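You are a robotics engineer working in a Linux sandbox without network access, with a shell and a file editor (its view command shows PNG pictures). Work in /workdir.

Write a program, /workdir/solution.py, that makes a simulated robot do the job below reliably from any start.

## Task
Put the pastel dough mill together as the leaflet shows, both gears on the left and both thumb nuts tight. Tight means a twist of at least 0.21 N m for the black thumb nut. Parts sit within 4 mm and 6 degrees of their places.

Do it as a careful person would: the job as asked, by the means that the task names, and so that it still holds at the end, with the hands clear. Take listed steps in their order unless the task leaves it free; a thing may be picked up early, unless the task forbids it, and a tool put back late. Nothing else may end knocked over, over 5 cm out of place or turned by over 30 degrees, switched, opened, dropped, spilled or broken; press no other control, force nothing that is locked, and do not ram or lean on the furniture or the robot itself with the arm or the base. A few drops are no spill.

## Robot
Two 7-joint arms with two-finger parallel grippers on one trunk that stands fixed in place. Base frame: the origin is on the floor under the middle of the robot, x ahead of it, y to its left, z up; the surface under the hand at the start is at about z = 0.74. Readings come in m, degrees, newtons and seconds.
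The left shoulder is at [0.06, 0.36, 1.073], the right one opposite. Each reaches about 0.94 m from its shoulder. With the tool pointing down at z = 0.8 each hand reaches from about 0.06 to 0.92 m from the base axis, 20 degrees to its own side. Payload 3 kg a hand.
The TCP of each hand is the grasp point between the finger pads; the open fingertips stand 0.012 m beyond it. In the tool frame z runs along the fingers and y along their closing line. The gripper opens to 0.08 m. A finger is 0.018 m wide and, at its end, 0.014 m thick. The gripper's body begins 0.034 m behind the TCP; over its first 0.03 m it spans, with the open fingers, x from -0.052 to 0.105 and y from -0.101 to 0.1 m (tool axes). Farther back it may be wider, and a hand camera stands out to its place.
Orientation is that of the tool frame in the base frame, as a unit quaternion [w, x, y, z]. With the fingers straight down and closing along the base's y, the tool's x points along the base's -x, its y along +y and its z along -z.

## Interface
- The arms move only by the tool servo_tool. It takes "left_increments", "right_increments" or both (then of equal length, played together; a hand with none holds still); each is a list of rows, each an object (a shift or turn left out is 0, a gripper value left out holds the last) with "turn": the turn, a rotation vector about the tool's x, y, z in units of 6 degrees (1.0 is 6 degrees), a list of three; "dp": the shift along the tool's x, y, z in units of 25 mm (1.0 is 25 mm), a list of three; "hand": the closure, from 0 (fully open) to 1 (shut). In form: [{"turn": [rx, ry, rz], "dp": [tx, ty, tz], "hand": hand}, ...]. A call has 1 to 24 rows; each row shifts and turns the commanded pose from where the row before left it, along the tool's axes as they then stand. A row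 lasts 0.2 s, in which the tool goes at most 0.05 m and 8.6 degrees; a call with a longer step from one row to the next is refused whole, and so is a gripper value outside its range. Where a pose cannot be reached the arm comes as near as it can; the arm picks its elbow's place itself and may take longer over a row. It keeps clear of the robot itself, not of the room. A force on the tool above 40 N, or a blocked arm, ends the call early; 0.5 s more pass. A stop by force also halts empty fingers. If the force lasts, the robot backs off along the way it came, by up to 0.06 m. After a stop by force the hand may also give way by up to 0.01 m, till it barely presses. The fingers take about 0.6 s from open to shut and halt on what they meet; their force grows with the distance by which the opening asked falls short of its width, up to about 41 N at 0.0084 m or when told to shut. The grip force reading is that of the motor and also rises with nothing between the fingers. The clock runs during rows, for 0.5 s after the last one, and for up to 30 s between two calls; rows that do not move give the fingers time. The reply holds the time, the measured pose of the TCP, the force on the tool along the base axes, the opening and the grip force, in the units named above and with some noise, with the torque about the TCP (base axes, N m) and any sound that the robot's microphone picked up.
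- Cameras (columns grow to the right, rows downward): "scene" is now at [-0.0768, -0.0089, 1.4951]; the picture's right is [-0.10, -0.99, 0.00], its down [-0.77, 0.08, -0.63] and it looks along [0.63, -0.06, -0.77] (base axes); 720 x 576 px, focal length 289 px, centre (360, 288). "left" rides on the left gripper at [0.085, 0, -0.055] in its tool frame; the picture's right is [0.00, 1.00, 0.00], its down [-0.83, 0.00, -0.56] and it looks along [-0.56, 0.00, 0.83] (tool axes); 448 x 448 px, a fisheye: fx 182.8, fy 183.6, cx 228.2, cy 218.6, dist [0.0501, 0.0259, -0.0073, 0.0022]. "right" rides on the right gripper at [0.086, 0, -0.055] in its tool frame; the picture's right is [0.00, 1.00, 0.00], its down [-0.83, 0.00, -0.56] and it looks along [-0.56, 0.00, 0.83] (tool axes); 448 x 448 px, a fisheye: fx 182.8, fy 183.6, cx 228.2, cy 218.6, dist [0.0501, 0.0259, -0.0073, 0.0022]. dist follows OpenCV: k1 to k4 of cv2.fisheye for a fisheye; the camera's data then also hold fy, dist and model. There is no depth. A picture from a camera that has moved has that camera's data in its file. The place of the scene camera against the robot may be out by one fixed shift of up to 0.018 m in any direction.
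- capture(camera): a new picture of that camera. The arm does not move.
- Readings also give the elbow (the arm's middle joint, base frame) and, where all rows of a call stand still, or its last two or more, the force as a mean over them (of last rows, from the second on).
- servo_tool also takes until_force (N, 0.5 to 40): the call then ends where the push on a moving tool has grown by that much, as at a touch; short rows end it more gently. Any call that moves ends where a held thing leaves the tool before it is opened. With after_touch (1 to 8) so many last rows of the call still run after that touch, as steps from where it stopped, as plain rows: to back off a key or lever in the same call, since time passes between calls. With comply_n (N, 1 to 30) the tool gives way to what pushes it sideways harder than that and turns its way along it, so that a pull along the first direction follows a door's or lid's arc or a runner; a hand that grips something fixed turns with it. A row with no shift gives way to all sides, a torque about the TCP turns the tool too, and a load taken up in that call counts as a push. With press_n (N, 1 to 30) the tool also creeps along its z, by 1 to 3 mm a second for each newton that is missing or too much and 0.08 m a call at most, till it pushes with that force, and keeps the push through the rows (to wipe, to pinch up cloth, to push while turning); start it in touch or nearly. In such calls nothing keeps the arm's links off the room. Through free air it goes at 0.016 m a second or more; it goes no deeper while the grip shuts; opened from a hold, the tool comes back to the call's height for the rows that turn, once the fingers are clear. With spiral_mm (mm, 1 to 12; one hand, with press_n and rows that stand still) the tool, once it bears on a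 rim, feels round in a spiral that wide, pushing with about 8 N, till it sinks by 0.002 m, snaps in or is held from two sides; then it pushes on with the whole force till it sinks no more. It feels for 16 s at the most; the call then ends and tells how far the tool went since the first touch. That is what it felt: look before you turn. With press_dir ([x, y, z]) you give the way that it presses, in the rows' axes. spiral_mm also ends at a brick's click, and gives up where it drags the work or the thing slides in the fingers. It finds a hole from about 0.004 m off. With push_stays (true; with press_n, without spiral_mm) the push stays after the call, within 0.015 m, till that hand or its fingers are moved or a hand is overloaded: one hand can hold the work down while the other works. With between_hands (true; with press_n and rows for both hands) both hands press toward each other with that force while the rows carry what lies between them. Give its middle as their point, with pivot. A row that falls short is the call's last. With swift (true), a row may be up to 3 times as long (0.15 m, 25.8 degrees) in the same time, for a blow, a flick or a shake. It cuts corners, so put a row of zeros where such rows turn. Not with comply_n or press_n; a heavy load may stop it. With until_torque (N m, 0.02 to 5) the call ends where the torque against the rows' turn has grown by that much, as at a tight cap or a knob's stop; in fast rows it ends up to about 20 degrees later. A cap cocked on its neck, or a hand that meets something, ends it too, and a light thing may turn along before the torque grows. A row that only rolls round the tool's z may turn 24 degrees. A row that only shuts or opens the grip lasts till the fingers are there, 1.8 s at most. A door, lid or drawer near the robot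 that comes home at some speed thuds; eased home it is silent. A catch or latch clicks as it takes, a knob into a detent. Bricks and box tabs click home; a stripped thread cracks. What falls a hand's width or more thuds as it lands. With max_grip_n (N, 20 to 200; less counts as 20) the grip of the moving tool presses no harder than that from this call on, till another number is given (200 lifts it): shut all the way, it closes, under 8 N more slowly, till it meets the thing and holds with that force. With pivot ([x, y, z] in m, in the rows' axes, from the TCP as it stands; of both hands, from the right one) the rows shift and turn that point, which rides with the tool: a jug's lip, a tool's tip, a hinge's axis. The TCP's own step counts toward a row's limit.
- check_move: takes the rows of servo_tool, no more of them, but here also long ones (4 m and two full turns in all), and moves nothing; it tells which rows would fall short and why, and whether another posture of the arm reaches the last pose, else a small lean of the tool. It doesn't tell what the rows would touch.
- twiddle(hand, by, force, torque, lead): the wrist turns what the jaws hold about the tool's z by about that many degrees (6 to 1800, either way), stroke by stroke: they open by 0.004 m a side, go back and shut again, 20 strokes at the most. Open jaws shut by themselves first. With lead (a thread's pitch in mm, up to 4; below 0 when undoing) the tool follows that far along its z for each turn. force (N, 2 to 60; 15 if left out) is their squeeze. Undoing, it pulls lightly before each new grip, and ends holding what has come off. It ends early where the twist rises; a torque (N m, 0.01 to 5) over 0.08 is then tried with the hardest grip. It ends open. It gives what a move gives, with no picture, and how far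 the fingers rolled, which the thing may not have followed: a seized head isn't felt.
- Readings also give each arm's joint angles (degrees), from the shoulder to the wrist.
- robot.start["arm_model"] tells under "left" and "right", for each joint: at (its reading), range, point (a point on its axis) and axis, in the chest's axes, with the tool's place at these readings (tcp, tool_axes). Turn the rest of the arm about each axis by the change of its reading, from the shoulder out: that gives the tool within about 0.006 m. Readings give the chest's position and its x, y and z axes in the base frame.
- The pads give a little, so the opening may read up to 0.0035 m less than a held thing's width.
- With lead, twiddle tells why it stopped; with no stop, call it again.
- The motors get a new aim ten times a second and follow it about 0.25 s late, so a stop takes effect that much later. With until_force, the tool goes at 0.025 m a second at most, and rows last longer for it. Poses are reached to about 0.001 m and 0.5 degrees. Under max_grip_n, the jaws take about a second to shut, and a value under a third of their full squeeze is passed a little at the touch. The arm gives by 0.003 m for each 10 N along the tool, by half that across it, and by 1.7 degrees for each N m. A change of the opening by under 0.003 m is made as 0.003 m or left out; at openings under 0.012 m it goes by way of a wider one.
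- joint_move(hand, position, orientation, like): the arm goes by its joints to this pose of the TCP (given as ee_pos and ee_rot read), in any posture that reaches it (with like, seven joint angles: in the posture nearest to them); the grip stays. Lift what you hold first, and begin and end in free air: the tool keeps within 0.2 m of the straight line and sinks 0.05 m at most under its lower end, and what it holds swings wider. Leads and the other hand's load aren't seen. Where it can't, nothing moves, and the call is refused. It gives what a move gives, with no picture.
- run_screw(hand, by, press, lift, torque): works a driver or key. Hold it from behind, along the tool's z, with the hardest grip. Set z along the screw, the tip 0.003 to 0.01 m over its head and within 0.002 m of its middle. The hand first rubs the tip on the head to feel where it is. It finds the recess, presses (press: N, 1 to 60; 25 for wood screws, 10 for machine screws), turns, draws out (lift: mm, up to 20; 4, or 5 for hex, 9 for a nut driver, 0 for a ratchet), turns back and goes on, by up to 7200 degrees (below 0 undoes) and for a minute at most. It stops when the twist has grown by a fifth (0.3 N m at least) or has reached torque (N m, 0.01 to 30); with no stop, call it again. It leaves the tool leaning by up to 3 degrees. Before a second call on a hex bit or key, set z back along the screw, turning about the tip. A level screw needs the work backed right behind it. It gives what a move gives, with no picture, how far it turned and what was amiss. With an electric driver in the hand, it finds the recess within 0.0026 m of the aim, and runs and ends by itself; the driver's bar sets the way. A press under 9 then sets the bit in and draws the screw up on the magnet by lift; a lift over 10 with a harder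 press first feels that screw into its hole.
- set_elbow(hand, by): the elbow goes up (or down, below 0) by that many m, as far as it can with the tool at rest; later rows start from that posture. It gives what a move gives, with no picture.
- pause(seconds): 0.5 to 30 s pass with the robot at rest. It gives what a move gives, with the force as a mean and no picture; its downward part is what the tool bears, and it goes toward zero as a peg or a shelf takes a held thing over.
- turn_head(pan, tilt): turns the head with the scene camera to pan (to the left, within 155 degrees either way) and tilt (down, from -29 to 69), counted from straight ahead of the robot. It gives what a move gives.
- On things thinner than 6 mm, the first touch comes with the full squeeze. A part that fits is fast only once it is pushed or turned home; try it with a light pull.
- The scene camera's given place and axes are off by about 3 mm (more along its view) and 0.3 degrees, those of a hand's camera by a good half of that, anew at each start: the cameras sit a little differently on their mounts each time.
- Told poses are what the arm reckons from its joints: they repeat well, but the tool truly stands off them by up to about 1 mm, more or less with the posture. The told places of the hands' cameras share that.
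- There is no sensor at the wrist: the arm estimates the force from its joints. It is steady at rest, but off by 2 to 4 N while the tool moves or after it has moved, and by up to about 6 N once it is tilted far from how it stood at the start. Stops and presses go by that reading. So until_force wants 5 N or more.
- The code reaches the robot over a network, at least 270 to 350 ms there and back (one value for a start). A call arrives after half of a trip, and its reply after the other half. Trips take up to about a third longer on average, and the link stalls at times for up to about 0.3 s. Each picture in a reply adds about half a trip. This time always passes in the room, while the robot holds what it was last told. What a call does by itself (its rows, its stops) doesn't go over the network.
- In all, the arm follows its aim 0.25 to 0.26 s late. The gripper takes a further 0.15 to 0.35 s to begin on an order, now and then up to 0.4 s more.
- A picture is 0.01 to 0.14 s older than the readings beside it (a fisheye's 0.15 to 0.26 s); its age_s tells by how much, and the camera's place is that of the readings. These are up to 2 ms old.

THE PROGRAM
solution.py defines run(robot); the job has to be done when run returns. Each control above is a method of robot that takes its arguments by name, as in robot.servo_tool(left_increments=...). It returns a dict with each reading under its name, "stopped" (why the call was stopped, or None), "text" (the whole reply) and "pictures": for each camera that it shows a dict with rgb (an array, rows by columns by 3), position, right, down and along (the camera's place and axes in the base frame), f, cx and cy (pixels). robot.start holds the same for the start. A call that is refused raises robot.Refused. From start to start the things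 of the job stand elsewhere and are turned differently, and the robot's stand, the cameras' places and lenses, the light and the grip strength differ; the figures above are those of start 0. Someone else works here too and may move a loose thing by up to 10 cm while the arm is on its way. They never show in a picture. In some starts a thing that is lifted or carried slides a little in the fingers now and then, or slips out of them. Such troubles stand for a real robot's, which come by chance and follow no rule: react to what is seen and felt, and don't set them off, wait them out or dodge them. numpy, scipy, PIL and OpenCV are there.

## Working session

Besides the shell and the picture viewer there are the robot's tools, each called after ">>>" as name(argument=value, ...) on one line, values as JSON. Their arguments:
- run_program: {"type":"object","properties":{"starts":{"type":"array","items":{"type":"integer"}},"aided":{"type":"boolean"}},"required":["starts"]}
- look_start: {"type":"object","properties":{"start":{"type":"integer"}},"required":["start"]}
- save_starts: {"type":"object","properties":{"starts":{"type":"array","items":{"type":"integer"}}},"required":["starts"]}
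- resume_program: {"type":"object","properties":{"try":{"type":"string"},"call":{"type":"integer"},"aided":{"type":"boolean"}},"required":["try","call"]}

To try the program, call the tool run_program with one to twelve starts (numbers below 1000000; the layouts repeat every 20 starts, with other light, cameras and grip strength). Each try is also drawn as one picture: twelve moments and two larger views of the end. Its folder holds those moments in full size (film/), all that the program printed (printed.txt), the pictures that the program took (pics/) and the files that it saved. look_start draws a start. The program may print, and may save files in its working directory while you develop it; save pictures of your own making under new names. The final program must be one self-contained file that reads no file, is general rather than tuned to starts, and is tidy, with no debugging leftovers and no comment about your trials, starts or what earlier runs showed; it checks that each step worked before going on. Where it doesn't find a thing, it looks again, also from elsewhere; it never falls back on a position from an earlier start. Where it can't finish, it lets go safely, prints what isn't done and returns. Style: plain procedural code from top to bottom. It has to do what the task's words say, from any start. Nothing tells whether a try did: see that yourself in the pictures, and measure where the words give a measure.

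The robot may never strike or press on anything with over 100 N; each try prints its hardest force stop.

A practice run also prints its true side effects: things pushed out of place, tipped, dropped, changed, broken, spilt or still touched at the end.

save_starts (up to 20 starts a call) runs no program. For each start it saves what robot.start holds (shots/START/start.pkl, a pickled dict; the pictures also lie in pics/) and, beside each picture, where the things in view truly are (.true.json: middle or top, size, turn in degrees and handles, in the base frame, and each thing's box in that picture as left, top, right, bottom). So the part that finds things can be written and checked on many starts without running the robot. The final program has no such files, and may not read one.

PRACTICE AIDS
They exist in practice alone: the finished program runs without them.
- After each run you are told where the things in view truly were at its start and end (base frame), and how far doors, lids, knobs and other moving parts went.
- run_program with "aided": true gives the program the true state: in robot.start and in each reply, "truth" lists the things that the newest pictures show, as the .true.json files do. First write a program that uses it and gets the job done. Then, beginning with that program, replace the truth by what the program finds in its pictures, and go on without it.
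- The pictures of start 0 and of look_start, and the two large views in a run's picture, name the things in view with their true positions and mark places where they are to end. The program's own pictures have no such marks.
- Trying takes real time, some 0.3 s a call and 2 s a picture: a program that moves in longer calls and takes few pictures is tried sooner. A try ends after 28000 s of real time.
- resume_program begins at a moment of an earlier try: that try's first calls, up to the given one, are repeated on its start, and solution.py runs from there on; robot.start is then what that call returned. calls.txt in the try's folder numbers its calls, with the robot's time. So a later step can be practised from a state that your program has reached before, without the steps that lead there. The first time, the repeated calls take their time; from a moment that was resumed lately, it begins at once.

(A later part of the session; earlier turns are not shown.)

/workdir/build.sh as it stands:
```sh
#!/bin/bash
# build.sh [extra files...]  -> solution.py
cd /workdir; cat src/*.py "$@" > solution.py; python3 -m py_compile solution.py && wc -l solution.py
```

```bash
cd /workdir && ./build.sh && cat src/a_shapes.py src/b_pictures.py
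```

```text
1662 solution.py
"""Puts the pastel dough mill together in the order of its leaflet.

Lengths are in mm and angles in degrees. Poses are 4 x 4 matrices in the robot's base frame, with z counted
from the table top. Things are found by matching their shapes to the pictures of the two hand cameras.
"""
from contextlib import suppress
from functools import lru_cache
from itertools import product
from types import SimpleNamespace

import cv2
import numpy as np
from scipy.spatial.transform import Rotation

TABLE = np.array([0.0, 0.0, 740.0])
X, Y, Z = np.eye(3)
NUT_PITCH, FIRST_TURN, LAST_TURN = 1.25, 54, 45
TIGHT_TWIST, STOP_TWIST, NUT_GRIP = 0.21, 0.3, 30
S = SimpleNamespace()


# ---------------------------------------------------------------- poses

def shift(x=0.0, y=0.0, z=0.0):
    T = np.eye(4)
    T[:3, 3] = x, y, z
    return T


def turn(vector):
    """The turn about a vector by as many degrees as it is long."""
    T = np.eye(4)
    T[:3, :3] = cv2.Rodrigues(np.radians(np.array(vector, float)))[0]
    return T


def turn_of(T):
    return np.degrees(Rotation.from_matrix(T[:3, :3]).as_rotvec())


def inv(T):
    return np.linalg.inv(T)


def carry(T, points):
    return points @ T[:3, :3].T + T[:3, 3]


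def norm(v):
    return np.linalg.norm(v, axis=-1)


def angle(a, b):
    return np.degrees(np.arccos(np.clip(a @ b / norm(a) / norm(b), -1, 1)))


DOWN = turn(180 * Y)


# ---------------------------------------------------------------- shapes

GREEN, RED, GOLD, BLACK, PALE, WOOD, STEEL, BARE, HOLE, SPACE = range(10)
SIGNS = list(product((-1, 1), repeat=2))


def box(colour, xs, ys, zs):
    """A solid is (colour, the axis about which it is round, its low corner, its high corner)."""
    spans = np.array([sorted(s) if np.ndim(s) else (-s, s) for s in (xs, ys, zs)], float)
    return colour, None, spans[:, 0], spans[:, 1]


def rod(colour, axis, span, radius, centre=(0, 0)):
    spans = [(c - radius, c + radius) for c in centre]
    spans.insert(axis, span)
    return (colour, axis) + box(colour, *spans)[2:]


def block(colour, height, bridge):
    return ([box(colour, 6.5, 10.5, bridge)]
            + [box(colour, (6.5 * s, 12.5 * s), 10.5, (0, height)) for s in (-1, 1)]
            + [box(colour, (12.5 * s, 18 * s), (7.5 * t, 10.5 * t), (0, height)) for s, t in SIGNS])


def roller(end):
    return [rod(STEEL, 0, (-61, 61), 20), rod(STEEL, 0, (-90, end), 6), rod(BLACK, 0, (-99, -90), 20)]


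SHAPES = {
    'frame': [box(GREEN, 62, 115, (0, 8)), box(GOLD, (-61, -57.5), 45, (8, 24))]
    + [box(GREEN, (13.5 * s, 31.5 * s), (68.5 * t, 81.5 * t), (8, 128)) for s, t in SIGNS]
    + [box(GREEN, 13.5, (68.5 * s, 81.5 * s), (8, 40)) for s in (-1, 1)]
    + [box(SPACE, *spans, (8, 11)) for s in (-1, 1) for spans in (((29 * s, 31 * s), 58), (31, (56 * s, 58 * s)))]
    + [rod(STEEL, 2, (128, 144.5), 3.7, (-22 * s, 75 * s)) for s in (-1, 1)]
    + [rod(STEEL, 2, (8, 9), 3.6, (51.3 * s, 104.7 * t)) for s, t in SIGNS],
    'leaflet': [box(PALE, 210, (0, 298), (-1, 0))]
    + [box(SPACE, 212, (13 * k, 298 - 29 * k), (-25 * k - 25, -25 * k - 1)) for k in range(7)],
    'roller rest': [box(WOOD, (69 * s, 81 * s), 62, (0, 34)) for s in (-1, 1)]
    + [box(WOOD, 69, (32 * s, 48 * s), (0, 8)) for s in (-1, 1)]
    + [box(WOOD, (69 * s, 81 * s), (y * t, (y + 9) * t), (34, 43)) for s, t in SIGNS for y in (24, 47)],
    'plate rest': [box(WOOD, (34 * s, 46 * s), 40, (0, 14)) for s in (-1, 1)] + [box(WOOD, 34, 12, (0, 4))],
    'flour pan': [box(PALE, 55, 28, (0, 1))] + [box(PALE, 55, (25 * s, 28 * s), (1, 22)) for s in (-1, 1)]
    + [box(PALE, (52 * s, 55 * s), 25, (1, 22)) for s in (-1, 1)],
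    'bottom bearing': block(GOLD, 22, (0, 15.5)),
    'spacer block': block(PALE, 42, (6.5, 35.5)),
    'top bearing': block(RED, 22, (6.5, 22)) + [rod(RED, 2, (22, 43), 7)],
    'plain roller': roller(87),
    'hand wheel roller': roller(96) + [rod(RED, 0, (96, 103.5), 34.5), rod(SPACE, 0, (103.5, 134), 29)],
    'top plate': [box(GREEN, 92, 29, (0, 8))]
    + [rod(HOLE, 2, (0, 8), 8.7, (75 * s, 0)) for s in (-1, 1)]
    + [rod(HOLE, 2, (0, 8), 4.5, (75 * s, 22 * s)) for s in (-1, 1)],
    'thumb nut': [rod(BLACK, 2, (0, 12), 10.5), rod(BLACK, 2, (12, 25), 15.4), rod(HOLE, 2, (0, 25), 4)],
}
ROLLERS = ('plain roller', 'hand wheel roller')
BLOCKS = ('bottom bearing', 'spacer block', 'top bearing')
PALM = [box(SPACE, 22, 101.5, (-70, -34)), box(SPACE, 32, 104, (-105, -70)), box(SPACE, (-52, -22), 16, (-80, -34))]
WRIST = [box(SPACE, (77, 108), 12, (-80, -60)), box(SPACE, (84, 103), 12, (-60, -50)),
         box(SPACE, (30, 77), 4, (-97, -71)), rod(SPACE, 2, (-130, -100), 46), rod(SPACE, 2, (-260, -130), 56)]
WRIST_JOINT = rod(SPACE, 1, (-60, 130), 52, (88, -207))


def fingers(opening):
    steps = ((0, 14, 12, -6), (0, 20, -6, -16), (4, 27, -16, -34))
    return [box(SPACE, 9, ((opening / 2 + a) * s, (opening / 2 + b) * s), (z0, z1))
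            for a, b, z0, z1 in steps for s in (-1, 1)]


def seen_solids(kind):
    return [s for s in SHAPES[kind] if s[0] < HOLE]


def inside(solids, points):
    found = np.zeros(len(points), bool)
    for _, axis, lo, hi in solids:
        u = (2 * points - lo - hi) / (hi - lo)
        found |= (np.abs(u).max(1) < 1) & (axis is None or (u * u).sum(1) - u[:, axis] ** 2 < 1)
    return found


def crossing(solid, start, way, slack=0.0):
    """At which multiples of way the lines from start enter and leave a solid."""
    _, axis, lo, hi = solid
    half = ((hi - lo) / 2 - slack).astype(way.dtype)
    start = (start - (lo + hi) / 2).astype(way.dtype)
    enter, leave = -np.inf, np.inf
    for k in range(3) if axis is None else (axis,):
        rate = 1 / (way[..., k] + 1e-9)
        middle, reach = -start[..., k] * rate, half[k] * np.abs(rate)
        enter, leave = np.maximum(enter, middle - reach), np.minimum(leave, middle + reach)
    if axis is not None:
        i, j = (axis + 1) % 3, (axis + 2) % 3
        square = way[..., i] ** 2 + way[..., j] ** 2 + 1e-12
        middle = -(start[..., i] * way[..., i] + start[..., j] * way[..., j]) / square
        gap = middle ** 2 - (start[..., i] ** 2 + start[..., j] ** 2 - half[i] ** 2) / square
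        reach = np.sign(gap) * np.sqrt(np.abs(gap))
        enter, leave = np.maximum(enter, middle - reach), np.minimum(leave, middle + reach)
    return enter, leave


def skin(solid, step):
    """Points all over the surface of a solid."""
    _, axis, lo, hi = solid
    lines = [np.linspace(-1, 1, int(np.ceil(size / step)) + 1) for size in hi - lo]
    u = np.vstack([np.stack(np.meshgrid(*[(-1, 1) if i == k else lines[i] for i in range(3)]), -1).reshape(-1, 3)
                   for k in range(3)])
    if axis is not None:
        across = np.arange(3) != axis
        u[:, across] /= np.maximum(norm(u[:, across]), 1)[:, None]
    return (lo + hi) / 2 + np.unique(u, axis=0) * (hi - lo) / 2


@lru_cache(None)
def cloud(kind, step):
    return np.vstack([skin(s, step * (3 if kind == 'leaflet' else 1)) for s in SHAPES[kind] if s[0] != HOLE])


@lru_cache(None)
def middle(kind):
    points = np.vstack([s[2:] for s in seen_solids(kind)])
    return (points.min(0) + points.max(0)) / 2


@lru_cache(None)
def extent(kind):
    return norm(np.ptp(np.vstack([s[2:] for s in seen_solids(kind)]), axis=0))


@lru_cache(None)
def creases(kind):
    """Points 1 mm apart along the sharp edges of a shape, each with the direction of its edge."""
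    found = []
    for colour, axis, lo, hi in SHAPES[kind]:
        for k in () if colour == SPACE else range(3) if axis is None else (axis,):
            way, a, b = np.roll(np.eye(3), -k, 0)
            centre, half = (lo + hi) / 2, (hi - lo) / 2
            if axis is None:
                for s, t in SIGNS:
                    points = centre + half * (s * a + t * b) + np.outer(np.arange(0.7 - half[k], half[k] - 0.5), way)
                    filled = sum(inside(seen_solids(kind), points + 0.15 * (i * a + j * b)) for i, j in SIGNS)
                    found += [np.r_[p, way] for p in points[filled % 2 == 1]]
            else:
                radius = half @ a
                for s, t in product((-1, 1), np.arange(0, 2 * np.pi, 1 / radius)):
                    out = np.cos(t) * a + np.sin(t) * b
                    point = centre + s * half * way + radius * out
                    if colour != HOLE or s > 0 or kind == 'thumb nut':
                        found.append(np.r_[point, np.cross(way, out)])
    return np.array(found)


def outline(kind, eye, stride):
    """The edge points of a shape that an eye sees, with their directions, in the shape's own frame."""
    found = [creases(kind)[::stride]]
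    for _, axis, lo, hi in seen_solids(kind):
        if axis is not None:
            way, a, b = np.roll(np.eye(3), -axis, 0)
            centre, half = (lo + hi) / 2, (hi - lo) / 2
            u, v = (eye - centre) @ a, (eye - centre) @ b
            along = np.outer(np.arange(0.7 - half[axis], half[axis] - 0.5, stride), way)
            for s in (-1, 1):
                t = np.arctan2(v, u) + s * np.arccos(min(1, half @ a / np.hypot(u, v)))
                points = centre + along + half @ a * (np.cos(t) * a + np.sin(t) * b)
                found.append(np.c_[points, np.tile(way, (len(points), 1))])
    found = np.vstack(found)
    clear = np.ones(len(found), bool)
    for solid in seen_solids(kind):
        enter, leave = crossing(solid, found[:, :3], eye - found[:, :3], 0.08)
        clear &= leave <= np.maximum(enter, 0)
    return found[clear, :3], found[clear, 3:]


# ---------------------------------------------------------------- pictures

FAR = 1e4


def grid(centre, reach, step, heights=(0,)):
    lines = [np.arange(c - r, c + r + 1e-6, step) for c, r in zip(centre, np.broadcast_to(reach, 2))]
    return np.stack(np.meshgrid(*lines, heights), -1).reshape(-1, 3).astype(float)


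def bend(lens, theta):
    return theta * np.polyval(np.r_[lens['dist'][::-1], 1].astype(theta.dtype), theta * theta)


def pixel_rays(lens):
    rows, cols = np.indices(lens['rgb'].shape[:2])
    x, y = (cols - lens['cx']) / lens['f'], (rows - lens['cy']) / lens['fy']
    radius = np.hypot(x, y) + 1e-9
    thetas = np.linspace(0, 1.6, 800)
    theta = np.interp(radius, bend(lens, thetas), thetas)
    return np.dstack([np.sin(theta) * x / radius, np.sin(theta) * y / radius, np.cos(theta)]).astype(np.float32)


def camera(view):
    return view['tool'] @ S.mount[view['hand']]


def project(view, points):
    """The pixels of points and their distances from the camera."""
    lens = view['lens']
    q = carry(inv(camera(view)).astype(points.dtype), points)
    radius = np.hypot(q[..., 0], q[..., 1]) + 1e-6
    scale = bend(lens, np.minimum(np.arctan2(radius, q[..., 2]), 1.6)) / radius
    pixels = np.stack([lens['f'] * scale * q[..., 0] + lens['cx'], lens['fy'] * scale * q[..., 1] + lens['cy']], -1)
    return pixels, np.hypot(radius, q[..., 2])


def lookup(image, pixels):
    cols = np.clip(pixels[..., 0] + 0.5, 0, image.shape[1] - 1).astype(np.int32)
    rows = np.clip(pixels[..., 1] + 0.5, 0, image.shape[0] - 1).astype(np.int32)
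    return image[rows, cols]


def render(view, solids, T):
    """For each pixel the distance to the solids at pose T, and their colour there."""
    depth = np.full(view['rays'].shape[:2], FAR, np.float32)
    colours = np.full(depth.shape, -1, np.int8)
    eye = inv(T) @ camera(view)
    lattice = np.array(list(product(np.linspace(0, 1, 4), repeat=3)))
    for solid in solids:
        pixels = project(view, carry(T, solid[2] + lattice * (solid[3] - solid[2])))[0]
        pad = 2 + 0.05 * np.ptp(pixels, axis=0)
        (x0, y0), (x1, y1) = np.maximum([pixels.min(0) - pad, pixels.max(0) + pad], 0).astype(int)
        window = np.s_[y0:y1, x0:x1]
        enter, leave = crossing(solid, eye[:3, 3], view['rays'][window] @ eye[:3, :3].T.astype(np.float32))
        hit = (enter < leave) & (enter > 0) & (enter < depth[window])
        depth[window][hit], colours[window][hit] = enter[hit], solid[0]
    return depth, colours


def grow(image, pixels):
    return cv2.dilate(image, cv2.getStructuringElement(cv2.MORPH_ELLIPSE, (2 * pixels + 1,) * 2))


def band(value, *corners):
    """Rises from 0 to 1 between the first two corners, and falls again between the last two."""
    return np.interp(value, corners, (0, 1, 1, 0)).astype(np.float32)


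def colour_maps(view):
    """How much each pixel looks like each colour, judged against the table top as this camera sees it."""
    tone = np.log(cv2.GaussianBlur(view['rgb'], (0, 0), 0.5) + 6)
    if view['hand'] not in S.table_tone:
        pixels, distance = project(view, grid((550, 0), (170, 520), 10))
        S.table_tone[view['hand']] = np.median(lookup(tone, pixels)[distance < lookup(view['free'], pixels)], axis=0)
    tone -= S.table_tone[view['hand']]
    tone = np.dstack([tone.mean(2), tone[..., 0] - tone[..., 1], tone[..., 1] - tone[..., 2]])
    near_table = (tone[..., 0] > -0.6) & (np.abs(tone[..., 1]) < 0.06) & (np.abs(tone[..., 2]) < 0.065)
    sums = np.dstack([tone, np.ones_like(tone[..., 0])]) * (near_table & (view['free'] == FAR))[..., None]
    sums = cv2.resize(cv2.GaussianBlur(sums[::4, ::4], (0, 0), 6), tone.shape[1::-1])
    light, red, yellow = np.moveaxis(tone - sums[..., :3] / (sums[..., 3:] + 0.03), -1, 0)
    grey = band(red, -0.22, -0.12, 0.08, 0.18)
    bare = band(red, -0.08, -0.04, 0.04, 0.08) * band(yellow, -0.06, -0.03, 0.05, 0.1)
    bare *= band(light, -0.7, -0.4, 0.2, 0.4)
    return np.dstack([
        band(red, -9, -8, -0.26, -0.12),
        band(red, 0.3, 0.48, 8, 9),
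        band(yellow, 0.25, 0.4, 8, 9) * band(red, -0.15, 0, 0.4, 0.55),
        band(light, -9, -8, -0.6, -0.3) * grey * band(yellow + 0.15 * light, -9, -8, -0.13, -0.07),
        band(yellow, -9, -8, -0.06, -0.02) * grey * band(light, -1.0, -0.6, 8, 9),
        band(red, 0.05, 0.12, 0.3, 0.42) * band(yellow, 0.03, 0.1, 0.36, 0.5),
        1 - bare,
        bare])


def told_pose(picture):
    T = shift(*(np.array(picture['position']) * 1000 - TABLE))
    T[:3, :3] = Rotation.from_matrix(np.c_[picture['right'], picture['down'], picture['along']]).as_matrix()
    return T


def make_view(hand, picture, tool, opening):
    """A picture with the pose of its hand, with how far each pixel sees past that hand, and with its colours."""
    if hand not in S.rays:
        S.rays[hand] = pixel_rays(picture)
    rgb = cv2.GaussianBlur(picture['rgb'].astype(np.float32), (0, 0), 0.5)
    view = dict(hand=hand, lens=picture, tool=tool, rays=S.rays[hand], rgb=rgb)
    depth = render(view, PALM + fingers(opening), tool)[0]
    depth[view['rays'][..., 2] < 0.43] = depth[[0, -1]] = depth[:, [0, -1]] = 0
    view['free'] = -grow(-depth, 3)
    view['colours'] = colour_maps(view)
    return view


def among(views, things):
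    """Copies of the views in which these things hide what is behind them and account for their own colours."""
    views = [dict(view, free=view['free'].copy(), colours=view['colours'].copy()) for view in views]
    for view, thing in product(views, things):
        depth, colours = render(view, seen_solids(thing.kind), thing.pose)
        view['free'] = np.minimum(view['free'], -grow(-depth, 8 if thing.kind == 'leaflet' else 1))
        for colour in np.unique(colours[depth < FAR]):
            view['colours'][grow((colours == colour).astype(np.uint8), 2) > 0, colour] = np.nan
        depth = np.minimum(depth, render(view, [s for s in SHAPES[thing.kind] if s[0] == SPACE], thing.pose)[0])
        rows, cols = np.nonzero(grow((depth < FAR).astype(np.uint8), 2))
        shiny = (PALE, BLACK) * (thing.kind in ('flour pan',) + ROLLERS)
        taken = range(BARE) if thing.kind == 'leaflet' else (STEEL,) + shiny
        view['colours'][rows[:, None], cols[:, None], taken] = np.nan
    return views


def agreement(views, points, colours):
    """How well the views show these colours at these points; where they hardly show a point, a third."""
    total = weight = 0
    for view in views:
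        pixels, distance = project(view, points.astype(np.float32))
        cols, rows = np.moveaxis(np.clip(pixels + 0.5, 0, len(view['free']) - 1).astype(np.int32), -1, 0)
        value = view['colours'][rows, cols, colours]
        share = ((distance < view['free'][rows, cols] + 3) & (value >= 0)) / distance ** 2
        total, weight = total + share * np.nan_to_num(value), weight + share
    return (total + 1e-6 / 3) / (weight + 1e-6)


def find_table(views):
    """The outline of the table top."""
    spots = grid((600, 0), (500, 800), 5)
    bare = agreement(views, spots, BARE).reshape(321, 201) > 0.65
    bare = cv2.morphologyEx(bare.astype(np.uint8), cv2.MORPH_OPEN, np.ones((5, 5)))
    _, patches, sizes, _ = cv2.connectedComponentsWithStats(bare)
    large = (patches > 0) & (sizes[patches, cv2.CC_STAT_AREA] > 1500)
    return cv2.approxPolyDP(cv2.convexHull(spots[large.ravel(), :2].astype(np.float32)), 4, True)[:, 0]


def on_table(points, margin=0.0):
    sides = np.roll(S.table, -1, 0) - S.table
    inward = sides[:, ::-1] * (-1, 1) / norm(sides)[:, None]
    return (points[..., :2] @ inward.T - (S.table * inward).sum(1)).min(-1) > margin


def blank_surroundings(view):
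    """Takes the colours of floor and walls out of a view."""
    eye = camera(view)
    ways = view['rays'] @ eye[:3, :3].T
    off = ~on_table(eye[:3, 3] + ways * (eye[2, 3] / np.maximum(-ways[..., 2:], 1e-3)), 3)
    return dict(view, colours=np.where(off[..., None], np.nan, view['colours']))
```

```bash
cd /workdir && cat src/c_matching.py
```

```text
# ---------------------------------------------------------------- matching shapes to pictures

LOOSE = (20, 20, 20, 20, 20, 20)
LEVEL = (20, 20, 0.5, 0.02, 0.02, 20)
FLAT = (20, 20, 0.05, 0.02, 0.02, 20)


def edge_points(view, kind, T):
    """The edge points of a shape in a view: places, pixels, normals, and pixels per mm along the normals."""
    eye = camera(view)[:3, 3]
    stride = max(1.5 * norm(eye - carry(T, middle(kind))) / view['lens']['f'], len(creases(kind)) / 1500, 1)
    points, ways = outline(kind, carry(inv(T), eye), round(stride))
    points, ways = carry(T, points), ways @ T[:3, :3].T
    pixels, distance = project(view, points)
    seen = distance < lookup(view['free'], pixels) + 1
    points, ways, pixels = points[seen], ways[seen], pixels[seen]
    slopes = (project(view, points[:, None] + 0.1 * np.eye(3))[0] - pixels[:, None]) * 10
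    along = np.einsum('nk,nkd->nd', ways, slopes)
    normals = along[:, ::-1] * (-1, 1) / (norm(along)[:, None] + 1e-9)
    return points, pixels, normals, np.einsum('nkd,nd->nk', slopes, normals)


def edge_profiles(view, pixels, normals, reach):
    """Steps along the normals, and at each step how steep an edge of the picture lies there and just where."""
    steps = np.arange(-reach - 0.75, reach + 0.76, 0.25)
    profile = np.zeros((len(pixels), len(steps), 3), np.float32)
    for aside in (-0.7, 0.7) if len(pixels) else ():
        at = (pixels + aside * normals[:, ::-1] * (-1, 1))[:, None] + steps[:, None] * normals[:, None]
        profile += cv2.remap(view['rgb'], at.astype(np.float32), None, cv2.INTER_CUBIC) / 2
    slope = norm(profile[:, 4:] - profile[:, :-4])
    before, here, after = slope[:, :-2], slope[:, 1:-1], slope[:, 2:]
    between = np.clip(0.5 * (before - after) / np.minimum(before + after - 2 * here, -1e-6), -1, 1)
    return here * ((here >= before) & (here > after)), steps[3:-3] + 0.25 * between


def clarity(slope):
    return np.clip((slope - 2.5) / 7, 0, 1)


def nearest_edges(view, pixels, normals, reach):
    """How far along each normal the picture has an edge, and how clear that edge is, from 0 to 1."""
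    slopes, offsets = edge_profiles(view, pixels, normals, reach)
    best = np.arange(len(pixels)), (np.sqrt(slopes) * np.exp(-0.5 * (offsets / (0.6 * reach)) ** 2)).argmax(1)
    return offsets[best], clarity(slopes[best])


def edge_matches(view, pixels, normals):
    offset, clear = nearest_edges(view, pixels, normals, 1.5)
    return clear * np.exp(-(offset / 0.8) ** 2)


def pixel_rates(points, slopes, about):
    """How far edge points move in the picture for each mm along and each degree about the axes of a pose."""
    return np.c_[slopes @ about[:3, :3], np.radians(np.cross(points - about[:3, 3], slopes) @ about[:3, :3])]


def nudged(T, step, about):
    return about @ shift(*step[:3]) @ turn(step[3:6]) @ inv(about) @ T


def spun(T, centre, yaw):
    return nudged(T, yaw * np.eye(6)[5], shift(*centre))


def sweep(kind, T, views, spans, about=None):
    """Tries all small moves within spans, along and about the axes of about. Takes the one that meets most edges."""
    about = shift(*carry(T, middle(kind))) if about is None else about
    moves = np.array(list(product(*[np.linspace(-span, span, 15) if span else [0] for span in spans])), np.float32)
    merit = -norm(moves / (np.array(spans) + 1e-9))
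    for view in views:
        points, pixels, normals, slopes = (a[::1 + len(a) // 300] for a in edge_points(view, kind, T))
        if len(points) > 10:
            offsets = moves @ pixel_rates(points, slopes, about).T.astype(np.float32)
            reach = min(np.ceil(np.abs(offsets).max()) + 2, 30)
            edges = np.sqrt(np.clip(edge_profiles(view, pixels, normals, reach)[0] - 2.5, 0, 25) / 25)
            edges = cv2.filter2D(edges, -1, np.exp(-np.linspace(-2, 2, 17) ** 2 * 150 / (50 + reach ** 2))[None])
            columns = np.clip((offsets + reach) * 4 + 0.5, 0, edges.shape[1] - 1).astype(np.int32)
            merit = merit + np.minimum(edges, 1)[np.arange(len(points)), columns].sum(1)
    return nudged(T, moves[merit.argmax()].astype(float), about)


def fit(kind, T, views, spread, reaches=(3, 2, 1.5, 1.5), about=None, mounts=False):
    """Moves a shape till its edges lie on those in the views. spread tells how far it may shift along and turn
    about the axes of the pose about. With mounts, the cameras' seats on the hands are corrected too."""
    about = shift(*carry(T, middle(kind))) if about is None else about
    firmness = 1 / np.r_[spread, [2, 2, 2, 0.3, 0.3, 0.3] * 2] ** 2
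    moved = np.zeros(18)
    for reach in reaches:
        matrix, pull = np.diag(firmness), -firmness * moved
        for view in views:
            points, pixels, normals, slopes = edge_points(view, kind, T)
            offset, clear = nearest_edges(view, pixels, normals, reach)
            seat = -pixel_rates(points, slopes, camera(view)) * mounts
            left = view['hand'] == 'left'
            rates = np.c_[pixel_rates(points, slopes, about), seat * left, seat * (not left)]
            weighted = rates.T * clear / (1 + (offset / (0.3 * reach)) ** 2)
            matrix, pull = matrix + weighted @ rates, pull + weighted @ offset
        step = np.linalg.solve(matrix, pull)
        moved += step
        T = nudged(T, step, about)
        for hand, k in (('left', 6), ('right', 12)) if mounts else ():
            S.mount[hand] = S.mount[hand] @ shift(*step[k:k + 3]) @ turn(step[k + 3:k + 6])
    return T


def grades(kind, T, views):
    """How well a shape at T matches the views, each from 0 to 1: its colours, its edges, the edges seen on it."""
    sums = np.zeros((4, 2))
    for view in views:
        depth, colours = render(view, seen_solids(kind), T)
        x, y, w, h = cv2.boundingRect((depth < view['free']).astype(np.uint8))
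        if w < 2 or h < 2:
            continue
        corner = np.maximum((x - 5, y - 5), 0)
        window = np.s_[corner[1]:y + h + 5, corner[0]:x + w + 5]
        depth, colours, free, maps = depth[window], colours[window], view['free'][window], view['colours'][window]
        for colour in np.unique(colours[depth < free]):
            mask = ((depth < free) & (colours == colour)).astype(np.uint8)
            rim = (grow(mask, 4) > grow(mask, 1)) & (depth == FAR) & (free > grow(depth * mask, 4))
            for k, values in enumerate((maps[..., colour][mask > 0], maps[..., colour][rim])):
                sums[k] += np.array([np.nansum(values), np.sum(values >= 0)]) * (0.1 if colour == STEEL else 1)
        _, pixels, normals, _ = edge_points(view, kind, T)
        sums[2] += np.sum(edge_matches(view, pixels, normals)), len(pixels)
        drawn = np.zeros(depth.shape, np.uint8)
        drawn[tuple(lookup(np.dstack(np.indices(depth.shape)), pixels - corner).T)] = 1
        slope = np.hypot(*[norm(cv2.Sobel(view['rgb'][window], -1, i, 1 - i)) / 8 for i in (0, 1)])
        slope = np.clip(slope - 2.5, 0, 12) * grow((depth < free).astype(np.uint8), 1)
        sums[3] += np.sum(slope * cv2.dilate(drawn, np.ones((3, 3)))), np.sum(slope)
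    on, around, edges, explained = sums[:, 0] / (sums[:, 1] + (20, 5, 10, 200))
    return np.array([on - around, edges, explained])


def grade(kind, T, views):
    return grades(kind, T, views) @ (0.4, 0.45, 0.15)


@lru_cache(None)
def marks(kind):
    """Some points just under the surface of a shape for each of its colours, the most telling colour first."""
    if kind == 'leaflet':
        foot = np.r_[np.linspace(-204, 204, 16), [-204, 204] * 4][:, None] * X
        return {PALE: foot + 5 * Y, BARE: np.r_[foot[:16] + (0, -10, 8), foot[16:] * 1.09]}
    found = {}
    for colour, axis, lo, hi in sorted(seen_solids(kind), key=lambda solid: solid[0]):
        inset = np.minimum((hi - lo) * 0.3, 2)
        found.setdefault(colour, []).append(skin((colour, axis, lo + inset, hi - inset), 3))
    chosen = {}
    for colour, groups in found.items():
        points = np.vstack(groups)
        gaps, chosen[colour] = norm(points - points.mean(0)), []
        for _ in range(48 // len(found)):
            chosen[colour].append(points[gaps.argmax()])
            gaps = np.minimum(gaps, norm(points - chosen[colour][-1]))
    return {colour: np.array(points) for colour, points in chosen.items()}


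def resting(kind, T):
    """The pose T moved up or down till the shape stands on the table."""
    return shift(z=-carry(T, cloud(kind, 4.0))[:, 2].min()) @ T


@lru_cache(None)
def ways_to_lie(kind, fallen):
    """The poses in which a thing can lie, apart from its yaw and its place on the table."""
    on_end, on_side, on_head = turn(90 * Y), turn(90 * X), turn(180 * Y)
    turns = {'bottom bearing': [on_end, on_side, on_head],
             'spacer block': [on_end, on_side],
             'top bearing': [on_end, on_side, turn(125 * Y), turn(100 * X), on_head],
             'thumb nut': [on_side, turn(68 * X), on_head],
             'flour pan': [on_end, on_side, on_head]}.get(kind, []) * fallen
    if kind == 'leaflet':
        return [shift(z=5) @ turn(61 * X)]
    return [resting(kind, T) for T in [turn(-4.3 * (kind == 'hand wheel roller') * Y)] + turns]


def ways_to_be_propped(kind, fallen):
    """The poses in which a long part can lie on its rest, or with one end or one side on something."""
    heights = {'top plate': [14], 'plain roller': [40], 'hand wheel roller': [40]}.get(kind, [])
    tilts = {'top plate': [7 * Y, 14 * X], 'flour pan': [10 * Y, 22 * Y, 14 * X, 28 * X, 44 * X]}.get(kind, [])
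    tilts += [7 * Y, -11 * Y, 16 * Y, -20 * Y] * (kind in ROLLERS)
    return [shift(z=height) for height in heights] + [resting(kind, turn(tilt)) for tilt in tilts * fallen]


def colour_merit(kind, views, poses):
    """For an array of poses, how well the colours in the views agree with a shape there."""
    groups = marks(kind)
    points = np.vstack(list(groups.values()))
    placed = points @ np.swapaxes(poses[..., :3, :3], -1, -2) + poses[..., None, :3, 3]
    seen = agreement(views, placed, np.repeat(list(groups), len(points) // len(groups)))
    return seen.reshape(seen.shape[:-1] + (len(groups), -1)).mean(-1).prod(-1)


def climb(kind, views, T, size):
    """Slides and turns a shape to where its colours agree best."""
    for step in (12, 8, 6, 4, 4, 3, 2, 2, 1, 1)[3 * (size < 100):]:
        centre = shift(*carry(T, middle(kind)))
        turned = [centre @ turn(yaw * step * 60 / size * Z) @ inv(centre) @ T for yaw in (0, -1, 1, -2, 2)]
        poses = np.array([shift(x * step, y * step) @ A for x, y, A in product((0, -1, 1), (0, -1, 1), turned)])
        T = poses[colour_merit(kind, views, poses).argmax()]
    return T


def guesses(kind, views, spots, fallen, count):
    """The likeliest poses of a thing by its colours alone. spots are places on which it may lie."""
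    colour, anchor = next((c, (p.min(0) + p.max(0)) / 2) for c, p in marks(kind).items())
    size = extent(kind)
    yaws = {'frame': np.arange(-24, 25, 4), 'leaflet': np.arange(-130, -49, 5)}
    yaws = yaws.get(kind, np.arange(0, 360, 6 if size > 100 else 20))
    found = []
    for lying in ways_to_lie(kind, fallen) + ways_to_be_propped(kind, fallen):
        lying = shift(*-carry(lying, anchor)[:2]) @ lying
        likely = agreement(views, spots + carry(lying, anchor), colour)
        if kind == 'leaflet':
            likely *= agreement(views, spots - 20 * X, BARE) > 0.5
        places = spots[likely > max(0.35, 0.5 * likely.max())]
        if not len(places):
            continue
        places = places[np.random.default_rng(0).permutation(len(places))[:1000 if kind == 'frame' else 250]]
        poses = np.array([shift(*place) for place in places])[:, None] @ [turn(yaw * Z) @ lying for yaw in yaws]
        poses, kept = poses.reshape(-1, 4, 4), []
        for T in poses[np.argsort(-colour_merit(kind, views, poses))[:200]]:
            if len(kept) < count and all(apart(kind, T, other) > 0.15 * size for other in kept):
                kept.append(T)
        found += [climb(kind, views, T, size) for T in kept]
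    merits = [colour_merit(kind, views, T) for T in found]
    return [T for T, merit in zip(found, merits) if merit > 0.7 * max(merits)]


def alike(kind):
    """The turns of a shape that leave it as it was."""
    if kind == 'thumb nut':
        return [turn(yaw * Z) for yaw in range(0, 360, 15)]
    if kind in ('frame', 'leaflet') + ROLLERS:
        return [np.eye(4)]
    turns = [np.eye(4), turn(180 * Z)]
    return turns + [T @ shift(z=42) @ turn(180 * X) for T in turns if kind == 'spacer block']


def apart(kind, A, B):
    """How far the points of a shape at pose A lie from their like at pose B."""
    points = np.vstack(list(marks(kind).values()))
    if kind in ROLLERS:
        points = points * X
    return min(norm(carry(A @ T, points) - carry(B, points)).max() for T in alike(kind))


def settle(kind, T, views):
    """Fits a shape that lies on something level, from up to some mm off."""
    T = sweep(kind, T, views, (9, 9, 0, 0, 0, min(20, 1200 / extent(kind))))
    return fit(kind, T, views, FLAT)


def best_match(kind, poses, views):
    """The grade and the pose of the best fit that starts from one of these poses. A slant has to be clearly better."""
    if not poses:
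        return 0, None
    T = max([settle(kind, T, views) for T in poses],
            key=lambda T: grade(kind, T, views) - 0.05 * (extent(kind) > 100 and np.abs(T[2, :3]).max() < 0.995))
    if kind == 'frame':
        return grade(kind, T, views), T
    level = fit(kind, T, views, LEVEL, (1.5, 1.5))
    tipped = fit(kind, T, views, LOOSE, (4, 3, 2, 2, 1.5, 1.5))
    if grade(kind, tipped, views) > grade(kind, level, views) + (0 if kind in ROLLERS else 0.05):
        level = tipped
    return grade(kind, level, views), level


def leaning_match(kind, T, views):
    """The grade and the pose of the best fit near T, for a part that may lean on something at any slant."""
    mark, spread = grade(kind, T, views), np.repeat([min(extent(kind) / 15, 6), min(1200 / extent(kind), 15)], 3)
    for step in np.random.default_rng(len(views)).normal(0, spread, (80, 6)):
        pose = fit(kind, nudged(T, step, shift(*carry(T, middle(kind)))), views, LOOSE, (8, 6, 4, 3, 2, 1.5))
        mark, T = max((mark, T), (grade(kind, pose, views), pose), key=lambda match: match[0])
    return mark, T


def floor_evidence(T, views):
    """Above 0 if the edges of the pan's floor show where its pose T would have them, below 0 if they don't."""
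    total = 0
    for view in views:
        points, pixels, normals, _ = edge_points(view, 'flour pan', T)
        floor = (np.abs(carry(inv(T), points) - Z) < (53, 26, 0.2)).all(1)
        total += np.sum(edge_matches(view, pixels[floor], normals[floor]) - 0.36)
    return total


def right_way_round(thing, T, views):
    """A pan that may have fallen has much the same outline whichever way it faces, so its floor has to tell."""
    if thing.kind != 'flour pan' or not thing.losses:
        return T
    poses = T, fit(thing.kind, T @ shift(z=22) @ turn(180 * X), views, LOOSE)
    return max(poses, key=lambda pose: floor_evidence(pose, views))
```

```bash
cd /workdir && cat src/e_moving.py src/f_stock.py
```

```text
# ---------------------------------------------------------------- moving the arms

SIDE = {'left': 1, 'right': -1}
OTHER = {'left': 'right', 'right': 'left'}
MAP_CORNER, MAP_CELL, MAP_SIZE = np.array([0.0, -900.0]), 1.5, (800, 1200)
MOST_STRAIN, UTMOST_STRAIN = 5, 8


class Setback(Exception):
    """A step did not go as planned."""


def tool(hand):
    T = shift(*(np.array(S.read[hand + '_ee_pos']) * 1000 - TABLE))
    T[:3, :3] = Rotation.from_quat(np.roll(S.read[hand + '_ee_rot'], -1)).as_matrix()
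    return T


def opening(hand):
    return S.read[hand + '_width'] * 1000


def call(name, **arguments):
    """Calls one of the robot's controls, keeps its readings and notices when the held part is gone."""
    try:
        reply = getattr(S.robot, name)(**arguments)
    except S.robot.Refused as refusal:
        raise Setback('a call was refused: %s' % refusal)
    S.read.update(reply)
    part = S.held
    if part and ('left the tool' in (reply.get('stopped') or '') or opening(part.hand) < part.width - 5):
        part.pose, S.held = tool(part.hand) @ part.grip, None
        lose(part)
        raise Setback('the %s slipped out of the fingers' % part.kind)
    return reply


def look(hand):
    return make_view(hand, call('capture', camera=hand)['pictures'][hand], tool(hand), opening(hand))


def set_opening(hand, width, **options):
    """Opens or shuts the fingers. Tells whether that went without a stop."""
    S.shut[hand] = width == 0
    rows = [{'hand': float(np.clip(1 - width / 80, 0, 1))}]
    return not call('servo_tool', **{hand + '_increments': rows}, **options)['stopped']


def rows_through(poses):
    steps = [inv(A) @ B for A, B in zip(poses, poses[1:])]
    return [{'dp': (T[:3, 3] / 25).tolist(), 'turn': (turn_of(T) / 6).tolist()} for T in steps]


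def line(A, B, stride, swing):
    """Poses from A to B, at most stride mm and swing degrees apart."""
    way, spin = B[:3, 3] - A[:3, 3], turn_of(inv(A) @ B)
    count = max(1, int(np.ceil(max(norm(way) / stride, norm(spin) / swing))))
    return [shift(*way * k / count) @ A @ turn(spin * k / count) for k in range(1, count + 1)]


def follow(hand, poses, **options):
    """Takes the hand through the poses. Tells whether it got to the last one."""
    poses = [tool(hand)] + poses
    for k in range(0, len(poses) - 1, 24):
        stopped = call('servo_tool', **{hand + '_increments': rows_through(poses[k:k + 25])}, **options)['stopped']
        miss = inv(poses[k:k + 25][-1]) @ tool(hand)
        if stopped or norm(miss[:3, 3]) > 10 or norm(turn_of(miss)) > 3:
            return False
    return True


def ease(hand, goal, stride=5.0):
    """Moves straight and slowly, and stops at a touch. Tells whether the hand got there."""
    return follow(hand, line(tool(hand), goal, stride, 2), until_force=9)


def map_cells(points):
    cells = np.clip((points[..., :2] - MAP_CORNER) / MAP_CELL, 0, np.array(MAP_SIZE) - 1).astype(np.int32)
    return cells[..., 0], cells[..., 1]


def height_map(things, margin):
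    """The height of the highest thing within margin of each place on the table."""
    heights = np.zeros(MAP_SIZE, np.float32)
    for thing in things:
        points = carry(thing.pose, cloud(thing.kind, 2.0))
        np.maximum.at(heights, map_cells(points), points[:, 2] + 12 * (thing.kind == 'leaflet'))
    return grow(heights, max(1, round(margin / MAP_CELL)))


def headroom(heights, points):
    return (points[:, 2] - heights[map_cells(points)]).min()


@lru_cache(None)
def hand_points(width):
    return np.vstack([skin(solid, 4) for solid in fingers(width)] + [skin(solid, 6) for solid in PALM + WRIST[:3]]
                     + [skin(solid, 12) for solid in WRIST[3:]])


@lru_cache(None)
def joint_points(play):
    return np.vstack([carry(turn(swivel * Z), skin(WRIST_JOINT, 13)) for swivel in range(-play, play + 1, 30)])


def arm_points(hand, T, width):
    """Points all over the hand at pose T and on the wrist joint behind it. That joint stands toward the elbow,
    with some play, as the arm picks the elbow's place itself."""
    wrist = carry(T, -207 * Z)
    back = np.r_[0.55 * ((60, 360 * SIDE[hand]) - wrist[:2]), 500 - wrist[2]] @ T[:3, :3]
    joint = T @ turn(np.degrees(np.arctan2(back[1], back[0])) * Z)
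    return np.vstack([carry(T, hand_points(round(width))), carry(joint, joint_points(30 if T[2, 2] < -0.88 else 60))])


def polar(hand, T):
    """A tool pose as distance and bearing from the shoulder, roll from the middle of its range, height and lean."""
    x, y = T[:2, 3] - (60, 360 * SIDE[hand])
    bearing = np.degrees(np.arctan2(y, x))
    axis = np.array([T[1, 2], -T[0, 2], 0])
    lean = axis / (norm(axis) + 1e-12) * angle(-Z, T[:3, 2])
    level = turn(-lean) @ T
    roll = np.degrees(np.arctan2(-level[1, 0], -level[0, 0])) - bearing + 45 * SIDE[hand]
    return np.r_[np.hypot(x, y), bearing, (roll + 180) % 360 - 180, T[2, 3], lean[:2]]


def from_polar(hand, radius, bearing, roll, z, lean_x=0.0, lean_y=0.0):
    x, y = radius * np.cos(np.radians(bearing)), radius * np.sin(np.radians(bearing))
    yaw = bearing + roll - 45 * SIDE[hand]
    return shift(60 + x, 360 * SIDE[hand] + y, z) @ turn((lean_x, lean_y, 0)) @ turn(yaw * Z) @ DOWN


def strain(hand, T):
    """How awkward a tool pose is for an arm: too far out, too close in, too far across the body, too near the end
    of the wrist's roll, or like one on the way to which the arm was held up."""
    radius, bearing, roll = polar(hand, T @ shift(z=-207))[:3]
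    excess = np.array([radius - 690, 400 - radius, -bearing * SIDE[hand] - 55, abs(roll) - 120]) / (40, 45, 10, 16)
    barred = any(arm == hand and norm(B[:2, 3] - T[:2, 3]) < 90 and np.trace(B[:3, :3].T @ T[:3, :3]) > 2.5
                 for arm, B in S.barred)
    return np.sum(np.maximum(excess, 0) ** 2) + UTMOST_STRAIN * barred


def arc(hand, A, B, stride, swing):
    """Poses from A to B that swing round the shoulder and keep the wrist within its range."""
    a, b = polar(hand, A), polar(hand, B)
    d = b - a
    length = norm(np.r_[d[0], np.radians(d[1]) * max(a[0], b[0]), d[3]])
    count = max(1, int(np.ceil(max(length / stride, np.hypot(d[1] + d[2], norm(d[4:])) / swing))))
    return [from_polar(hand, *(a + d * k / count)) for k in range(1, count + 1)]


def paced(poses, stride, swing):
    """Rows along a finely divided path, which speed up and slow down gently and let the arm come to rest."""
    fine = [poses[0]] + [T for A, B in zip(poses, poses[1:]) for T in line(A, B, 1.5, 0.5)]
    work = np.cumsum([0] + [max(norm(B[:3, 3] - A[:3, 3]) / stride, norm(turn_of(inv(A) @ B)) / swing)
                            for A, B in zip(fine, fine[1:])])
    pace = np.ones(int(np.ceil(work[-1])) + 1)
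    pace[[0, -1]] = 0.5
    marks = np.searchsorted(work, np.cumsum(pace) / pace.sum() * work[-1] - 1e-9)
    return [fine[min(k, len(fine) - 1)] for k in marks] + [fine[-1]] * 3


def travel(hand, goal):
    """Takes the hand over everything on the way, to a pose or to a safe height above it. A load goes so high that
    the fingers would pass over it if it fell."""
    load = S.held if S.held and S.held.hand == hand else None
    heights = np.maximum(height_map(S.things, 14), 0 if load else 70)
    path = [tool(hand)] + arc(hand, tool(hand), goal, 10, 5)
    need = []
    for T in path:
        points = arm_points(hand, T, opening(hand))
        if load:
            fall = shift(z=-24 if load.kind in ROLLERS else -12)
            points = np.vstack([points, carry(fall @ T @ load.grip, cloud(load.kind, 4.0))])
        need.append(max(T[2, 3] + 16 - headroom(heights, points), 0 if load else T[2, 3]))
    order = np.arange(len(need))
    need = np.minimum(np.maximum.accumulate(need), np.maximum.accumulate(need[::-1])[::-1])
    need[0] = max(need[0], path[0][2, 3])
    need = (need - 14 * np.maximum(np.abs(order - order[:, None]) - 1, 0)).max(1)
    route = [path[0]] + [shift(z=z - T[2, 3]) @ T for z, T in zip(need, path)]
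    if not follow(hand, paced(route, *((22, 6) if load else (38, 7.8)))):
        S.barred.append((hand, goal))
        raise Setback('the %s arm was held up on its way' % hand)


def within_reach(hand, poses):
    """Whether the arm can go through these poses in turn."""
    poses = [tool(hand)] + poses
    path = poses[:1] + [T for A, B in zip(poses, poses[1:]) for T in arc(hand, A, B, 250, 70)]
    try:
        return 'every row is in reach' in S.robot.check_move(**{hand + '_increments': rows_through(path)})['text']
    except S.robot.Refused:
        return False


def park(hand):
    goal = shift(400, 620 * SIDE[hand], 350) @ DOWN
    if norm(tool(hand)[:3, 3] - goal[:3, 3]) > 30:
        travel(hand, goal)


def untwist(hand):
    """Brings an arm whose elbow has wandered far round back into a posture like its first."""
    if abs(S.read[hand + '_joint angles'][2]) > 55:
        park(hand)
        pose = dict(position=S.read[hand + '_ee_pos'], orientation=S.read[hand + '_ee_rot'])
        with suppress(Setback):
            call('joint_move', hand=hand, like=S.robot.start[hand + '_joint angles'], **pose)


def look_from(hand, T):
    park(OTHER[hand])
    travel(hand, T)
    return look(hand)


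# ---------------------------------------------------------------- keeping track of things

STOCK = ['top plate', 'hand wheel roller', 'plain roller', 'roller rest', 'flour pan'] + [
    kind for kind in ('thumb nut', 'top bearing', 'bottom bearing', 'spacer block') for _ in range(2)]
FIXTURES = ('frame', 'leaflet', 'plate rest', 'roller rest')
LOOKOUTS = (('left', 420, 300), ('left', 680, 300), ('left', 680, 0),
            ('right', 680, -300), ('right', 420, -300), ('right', 420, 0))


def new_thing(kind, pose=None):
    return SimpleNamespace(kind=kind, pose=pose, seated=False, moves=0, losses=0)


def without(things, thing):
    return [other for other in things if other is not thing]


def all_of(kind):
    """The things of a kind that lie about."""
    return [thing for thing in S.things if thing.kind == kind and not thing.seated]


def gap(thing, other):
    a, b = (carry(each.pose, cloud(each.kind, 12.0))[:, :2] for each in (thing, other))
    return norm(a[:, None] - b).min()


def nut_on_its_side(thing):
    return thing.kind == 'thumb nut' and abs(thing.pose[2, 2]) < 0.95


def pass_mark(kind):
    return {'frame': 0.56, 'thumb nut': 0.5, 'top bearing': 0.5, 'bottom bearing': 0.5}.get(kind, 0.42)


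def allowance(thing):
    """A thing that was lost and found again more than once is hard to see, so a lower grade will do for it."""
    return 0.09 * np.clip(thing.losses - 1, 0, 2)


def survey(yaw):
    """Views of the whole table."""
    return [look_from(hand, shift(x, y, 310) @ turn(-yaw * SIDE[hand] * Z) @ DOWN) for hand, x, y in LOOKOUTS]


def nearer_hand(place):
    return min(SIDE, key=lambda hand: abs(polar(hand, shift(*place) @ DOWN)[0] - 540))


def look_round(hand, place, height):
    """Views of a place from three sides."""
    radius, bearing = polar(hand, shift(*place) @ DOWN)[:2]
    rolls = np.array([110, 0, -110]) * np.copysign(1, polar(hand, tool(hand))[2])
    return [look_from(hand, from_polar(hand, np.clip(radius, 400, 720), bearing, roll, height)) for roll in rolls]


def table_spots():
    spots = grid((600, 0), (500, 800), 4)
    return spots[on_table(spots, 12)]


def find_leaflet(views):
    """Gives how well the best guess for the leaflet behind the frame agrees with the views, and that guess."""
    views, spots = among(views, [S.frame]), table_spots()
    poses = guesses('leaflet', views, spots[spots[:, 0] > S.frame.pose[0, 3]], False, 3)
    return max([(0, None)] + [(colour_merit('leaflet', views, T), T) for T in poses], key=lambda guess: guess[0])


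def find_workplace():
    """Finds the table, the frame and the leaflet, and checks the hand cameras against the frame. Gives the views."""
    views, frame = [], S.frame
    for yaw in (0, 70):
        views += survey(yaw)
        S.table = find_table(views)
        near = [blank_surroundings(view) for view in views]
        mark, frame.pose = best_match('frame', guesses('frame', near, grid((550, 0), 220, 5), False, 3), near)
        merit, leaflet = find_leaflet(views) if mark > pass_mark('frame') else (0, None)
        if merit > 0.8:
            break
    if mark <= pass_mark('frame'):
        raise Setback('the frame is nowhere to be seen')
    S.things = [frame] + [new_thing('leaflet', leaflet)] * bool(merit > 0.5)
    for hand in ('right', 'left'):
        for x, y, z, yaw in ((-30, 0, 230, 0), (0, 10, 190, -100), (10, -20, 210, 60)):
            views.append(look_from(hand, frame.pose @ shift(x, y * SIDE[hand], z) @ turn(yaw * SIDE[hand] * Z) @ DOWN))
    frame.pose = fit('frame', frame.pose, views, FLAT, (8, 6, 4, 3, 2))
    frame.pose = fit('frame', frame.pose, views, FLAT, (8, 6, 4, 3, 2, 2, 1.5, 1.5, 1.5), mounts=True)
    return views


def in_sight(thing, views):
    points = carry(thing.pose, np.vstack(list(marks(thing.kind).values())))
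    sights = [(view['free'], *project(view, points)) for view in views]
    return any(np.mean(distance < np.minimum(lookup(free, pixels), 330)) > 0.8 for free, pixels, distance in sights)


def lose(thing):
    thing.losses += 1
    S.things = without(S.things, thing)
    S.missing.append(thing)


def recheck(views, target=None):
    """Fits the target and the loose things in sight anew. Those that are no longer there go missing."""
    all_there = True
    for thing in S.things:
        if thing.seated or thing.kind in FIXTURES or not (thing is target or in_sight(thing, views)):
            continue
        between = among(views, without(S.things, thing))
        if thing is target or in_sight(thing, between):
            centre = carry(thing.pose, middle(thing.kind))
            yaws = (0, 36, -36, 72, -72) if thing.kind in BLOCKS or nut_on_its_side(thing) else (0,)
            mark, pose = best_match(thing.kind, [spun(thing.pose, centre, yaw) for yaw in yaws], between)
            if mark > pass_mark(thing.kind) - allowance(thing):
                thing.pose = pose
            else:
                lose(thing)
                all_there = False
    return all_there


def locate(thing, views, spots):
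    """The grade and the pose of the best match for a thing. Once lost, it may lie in any way, on other things too,
    or it may have fallen into a seat."""
    kind, fallen, poses = thing.kind, thing.losses > 0, []
    if fallen:
        tops = spots + height_map(S.things, 0)[map_cells(spots)][:, None] * Z
        spots = np.vstack([spots, tops[tops[:, 2] > 0]])
        poses = [thing.pose] + [S.frame.pose @ step.seat for step in STEPS if step.kind == kind]
    mark, pose = best_match(kind, guesses(kind, views, spots, fallen, 3) + poses, views)
    if fallen and pass_mark(kind) - 0.12 < mark < 0.6:
        leaning = leaning_match(kind, pose, views)
        if leaning[0] > max(mark, pass_mark(kind)) + 0.05:
            return leaning
    return mark, pose


def search(views):
    """Looks for the missing things in these views."""
    views = among([blank_surroundings(view) for view in views], S.things)
    spots = table_spots()
    spots = spots[height_map(all_of('leaflet'), 8)[map_cells(spots)] == 0]
    for thing in sorted(S.missing, key=lambda thing: STOCK.index(thing.kind)):
        mark, pose = locate(thing, views, spots)
        if mark > pass_mark(thing.kind):
            thing.pose, found = right_way_round(thing, pose, views), [thing]
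            if thing.kind == 'top plate' and abs(pose[2, 3] - 14) < 2 and not all_of('plate rest'):
                found.append(new_thing('plate rest', shift(z=-14) @ pose))
            S.missing, S.things, views = without(S.missing, thing), S.things + found, among(views, found)


def take_stock():
    """Looks for the missing things: round where they were last, then all over the table."""
    for thing in S.missing:
        if thing.pose is not None and any(thing is other for other in S.missing):
            place = carry(thing.pose, middle(thing.kind))
            views = look_round(nearer_hand(place), place, 190)
            recheck(views)
            search(views)
    for yaw in (70, 0):
        if any(thing.kind not in FIXTURES for thing in S.missing):
            views = survey(yaw)
            recheck(views)
            search(views)
```

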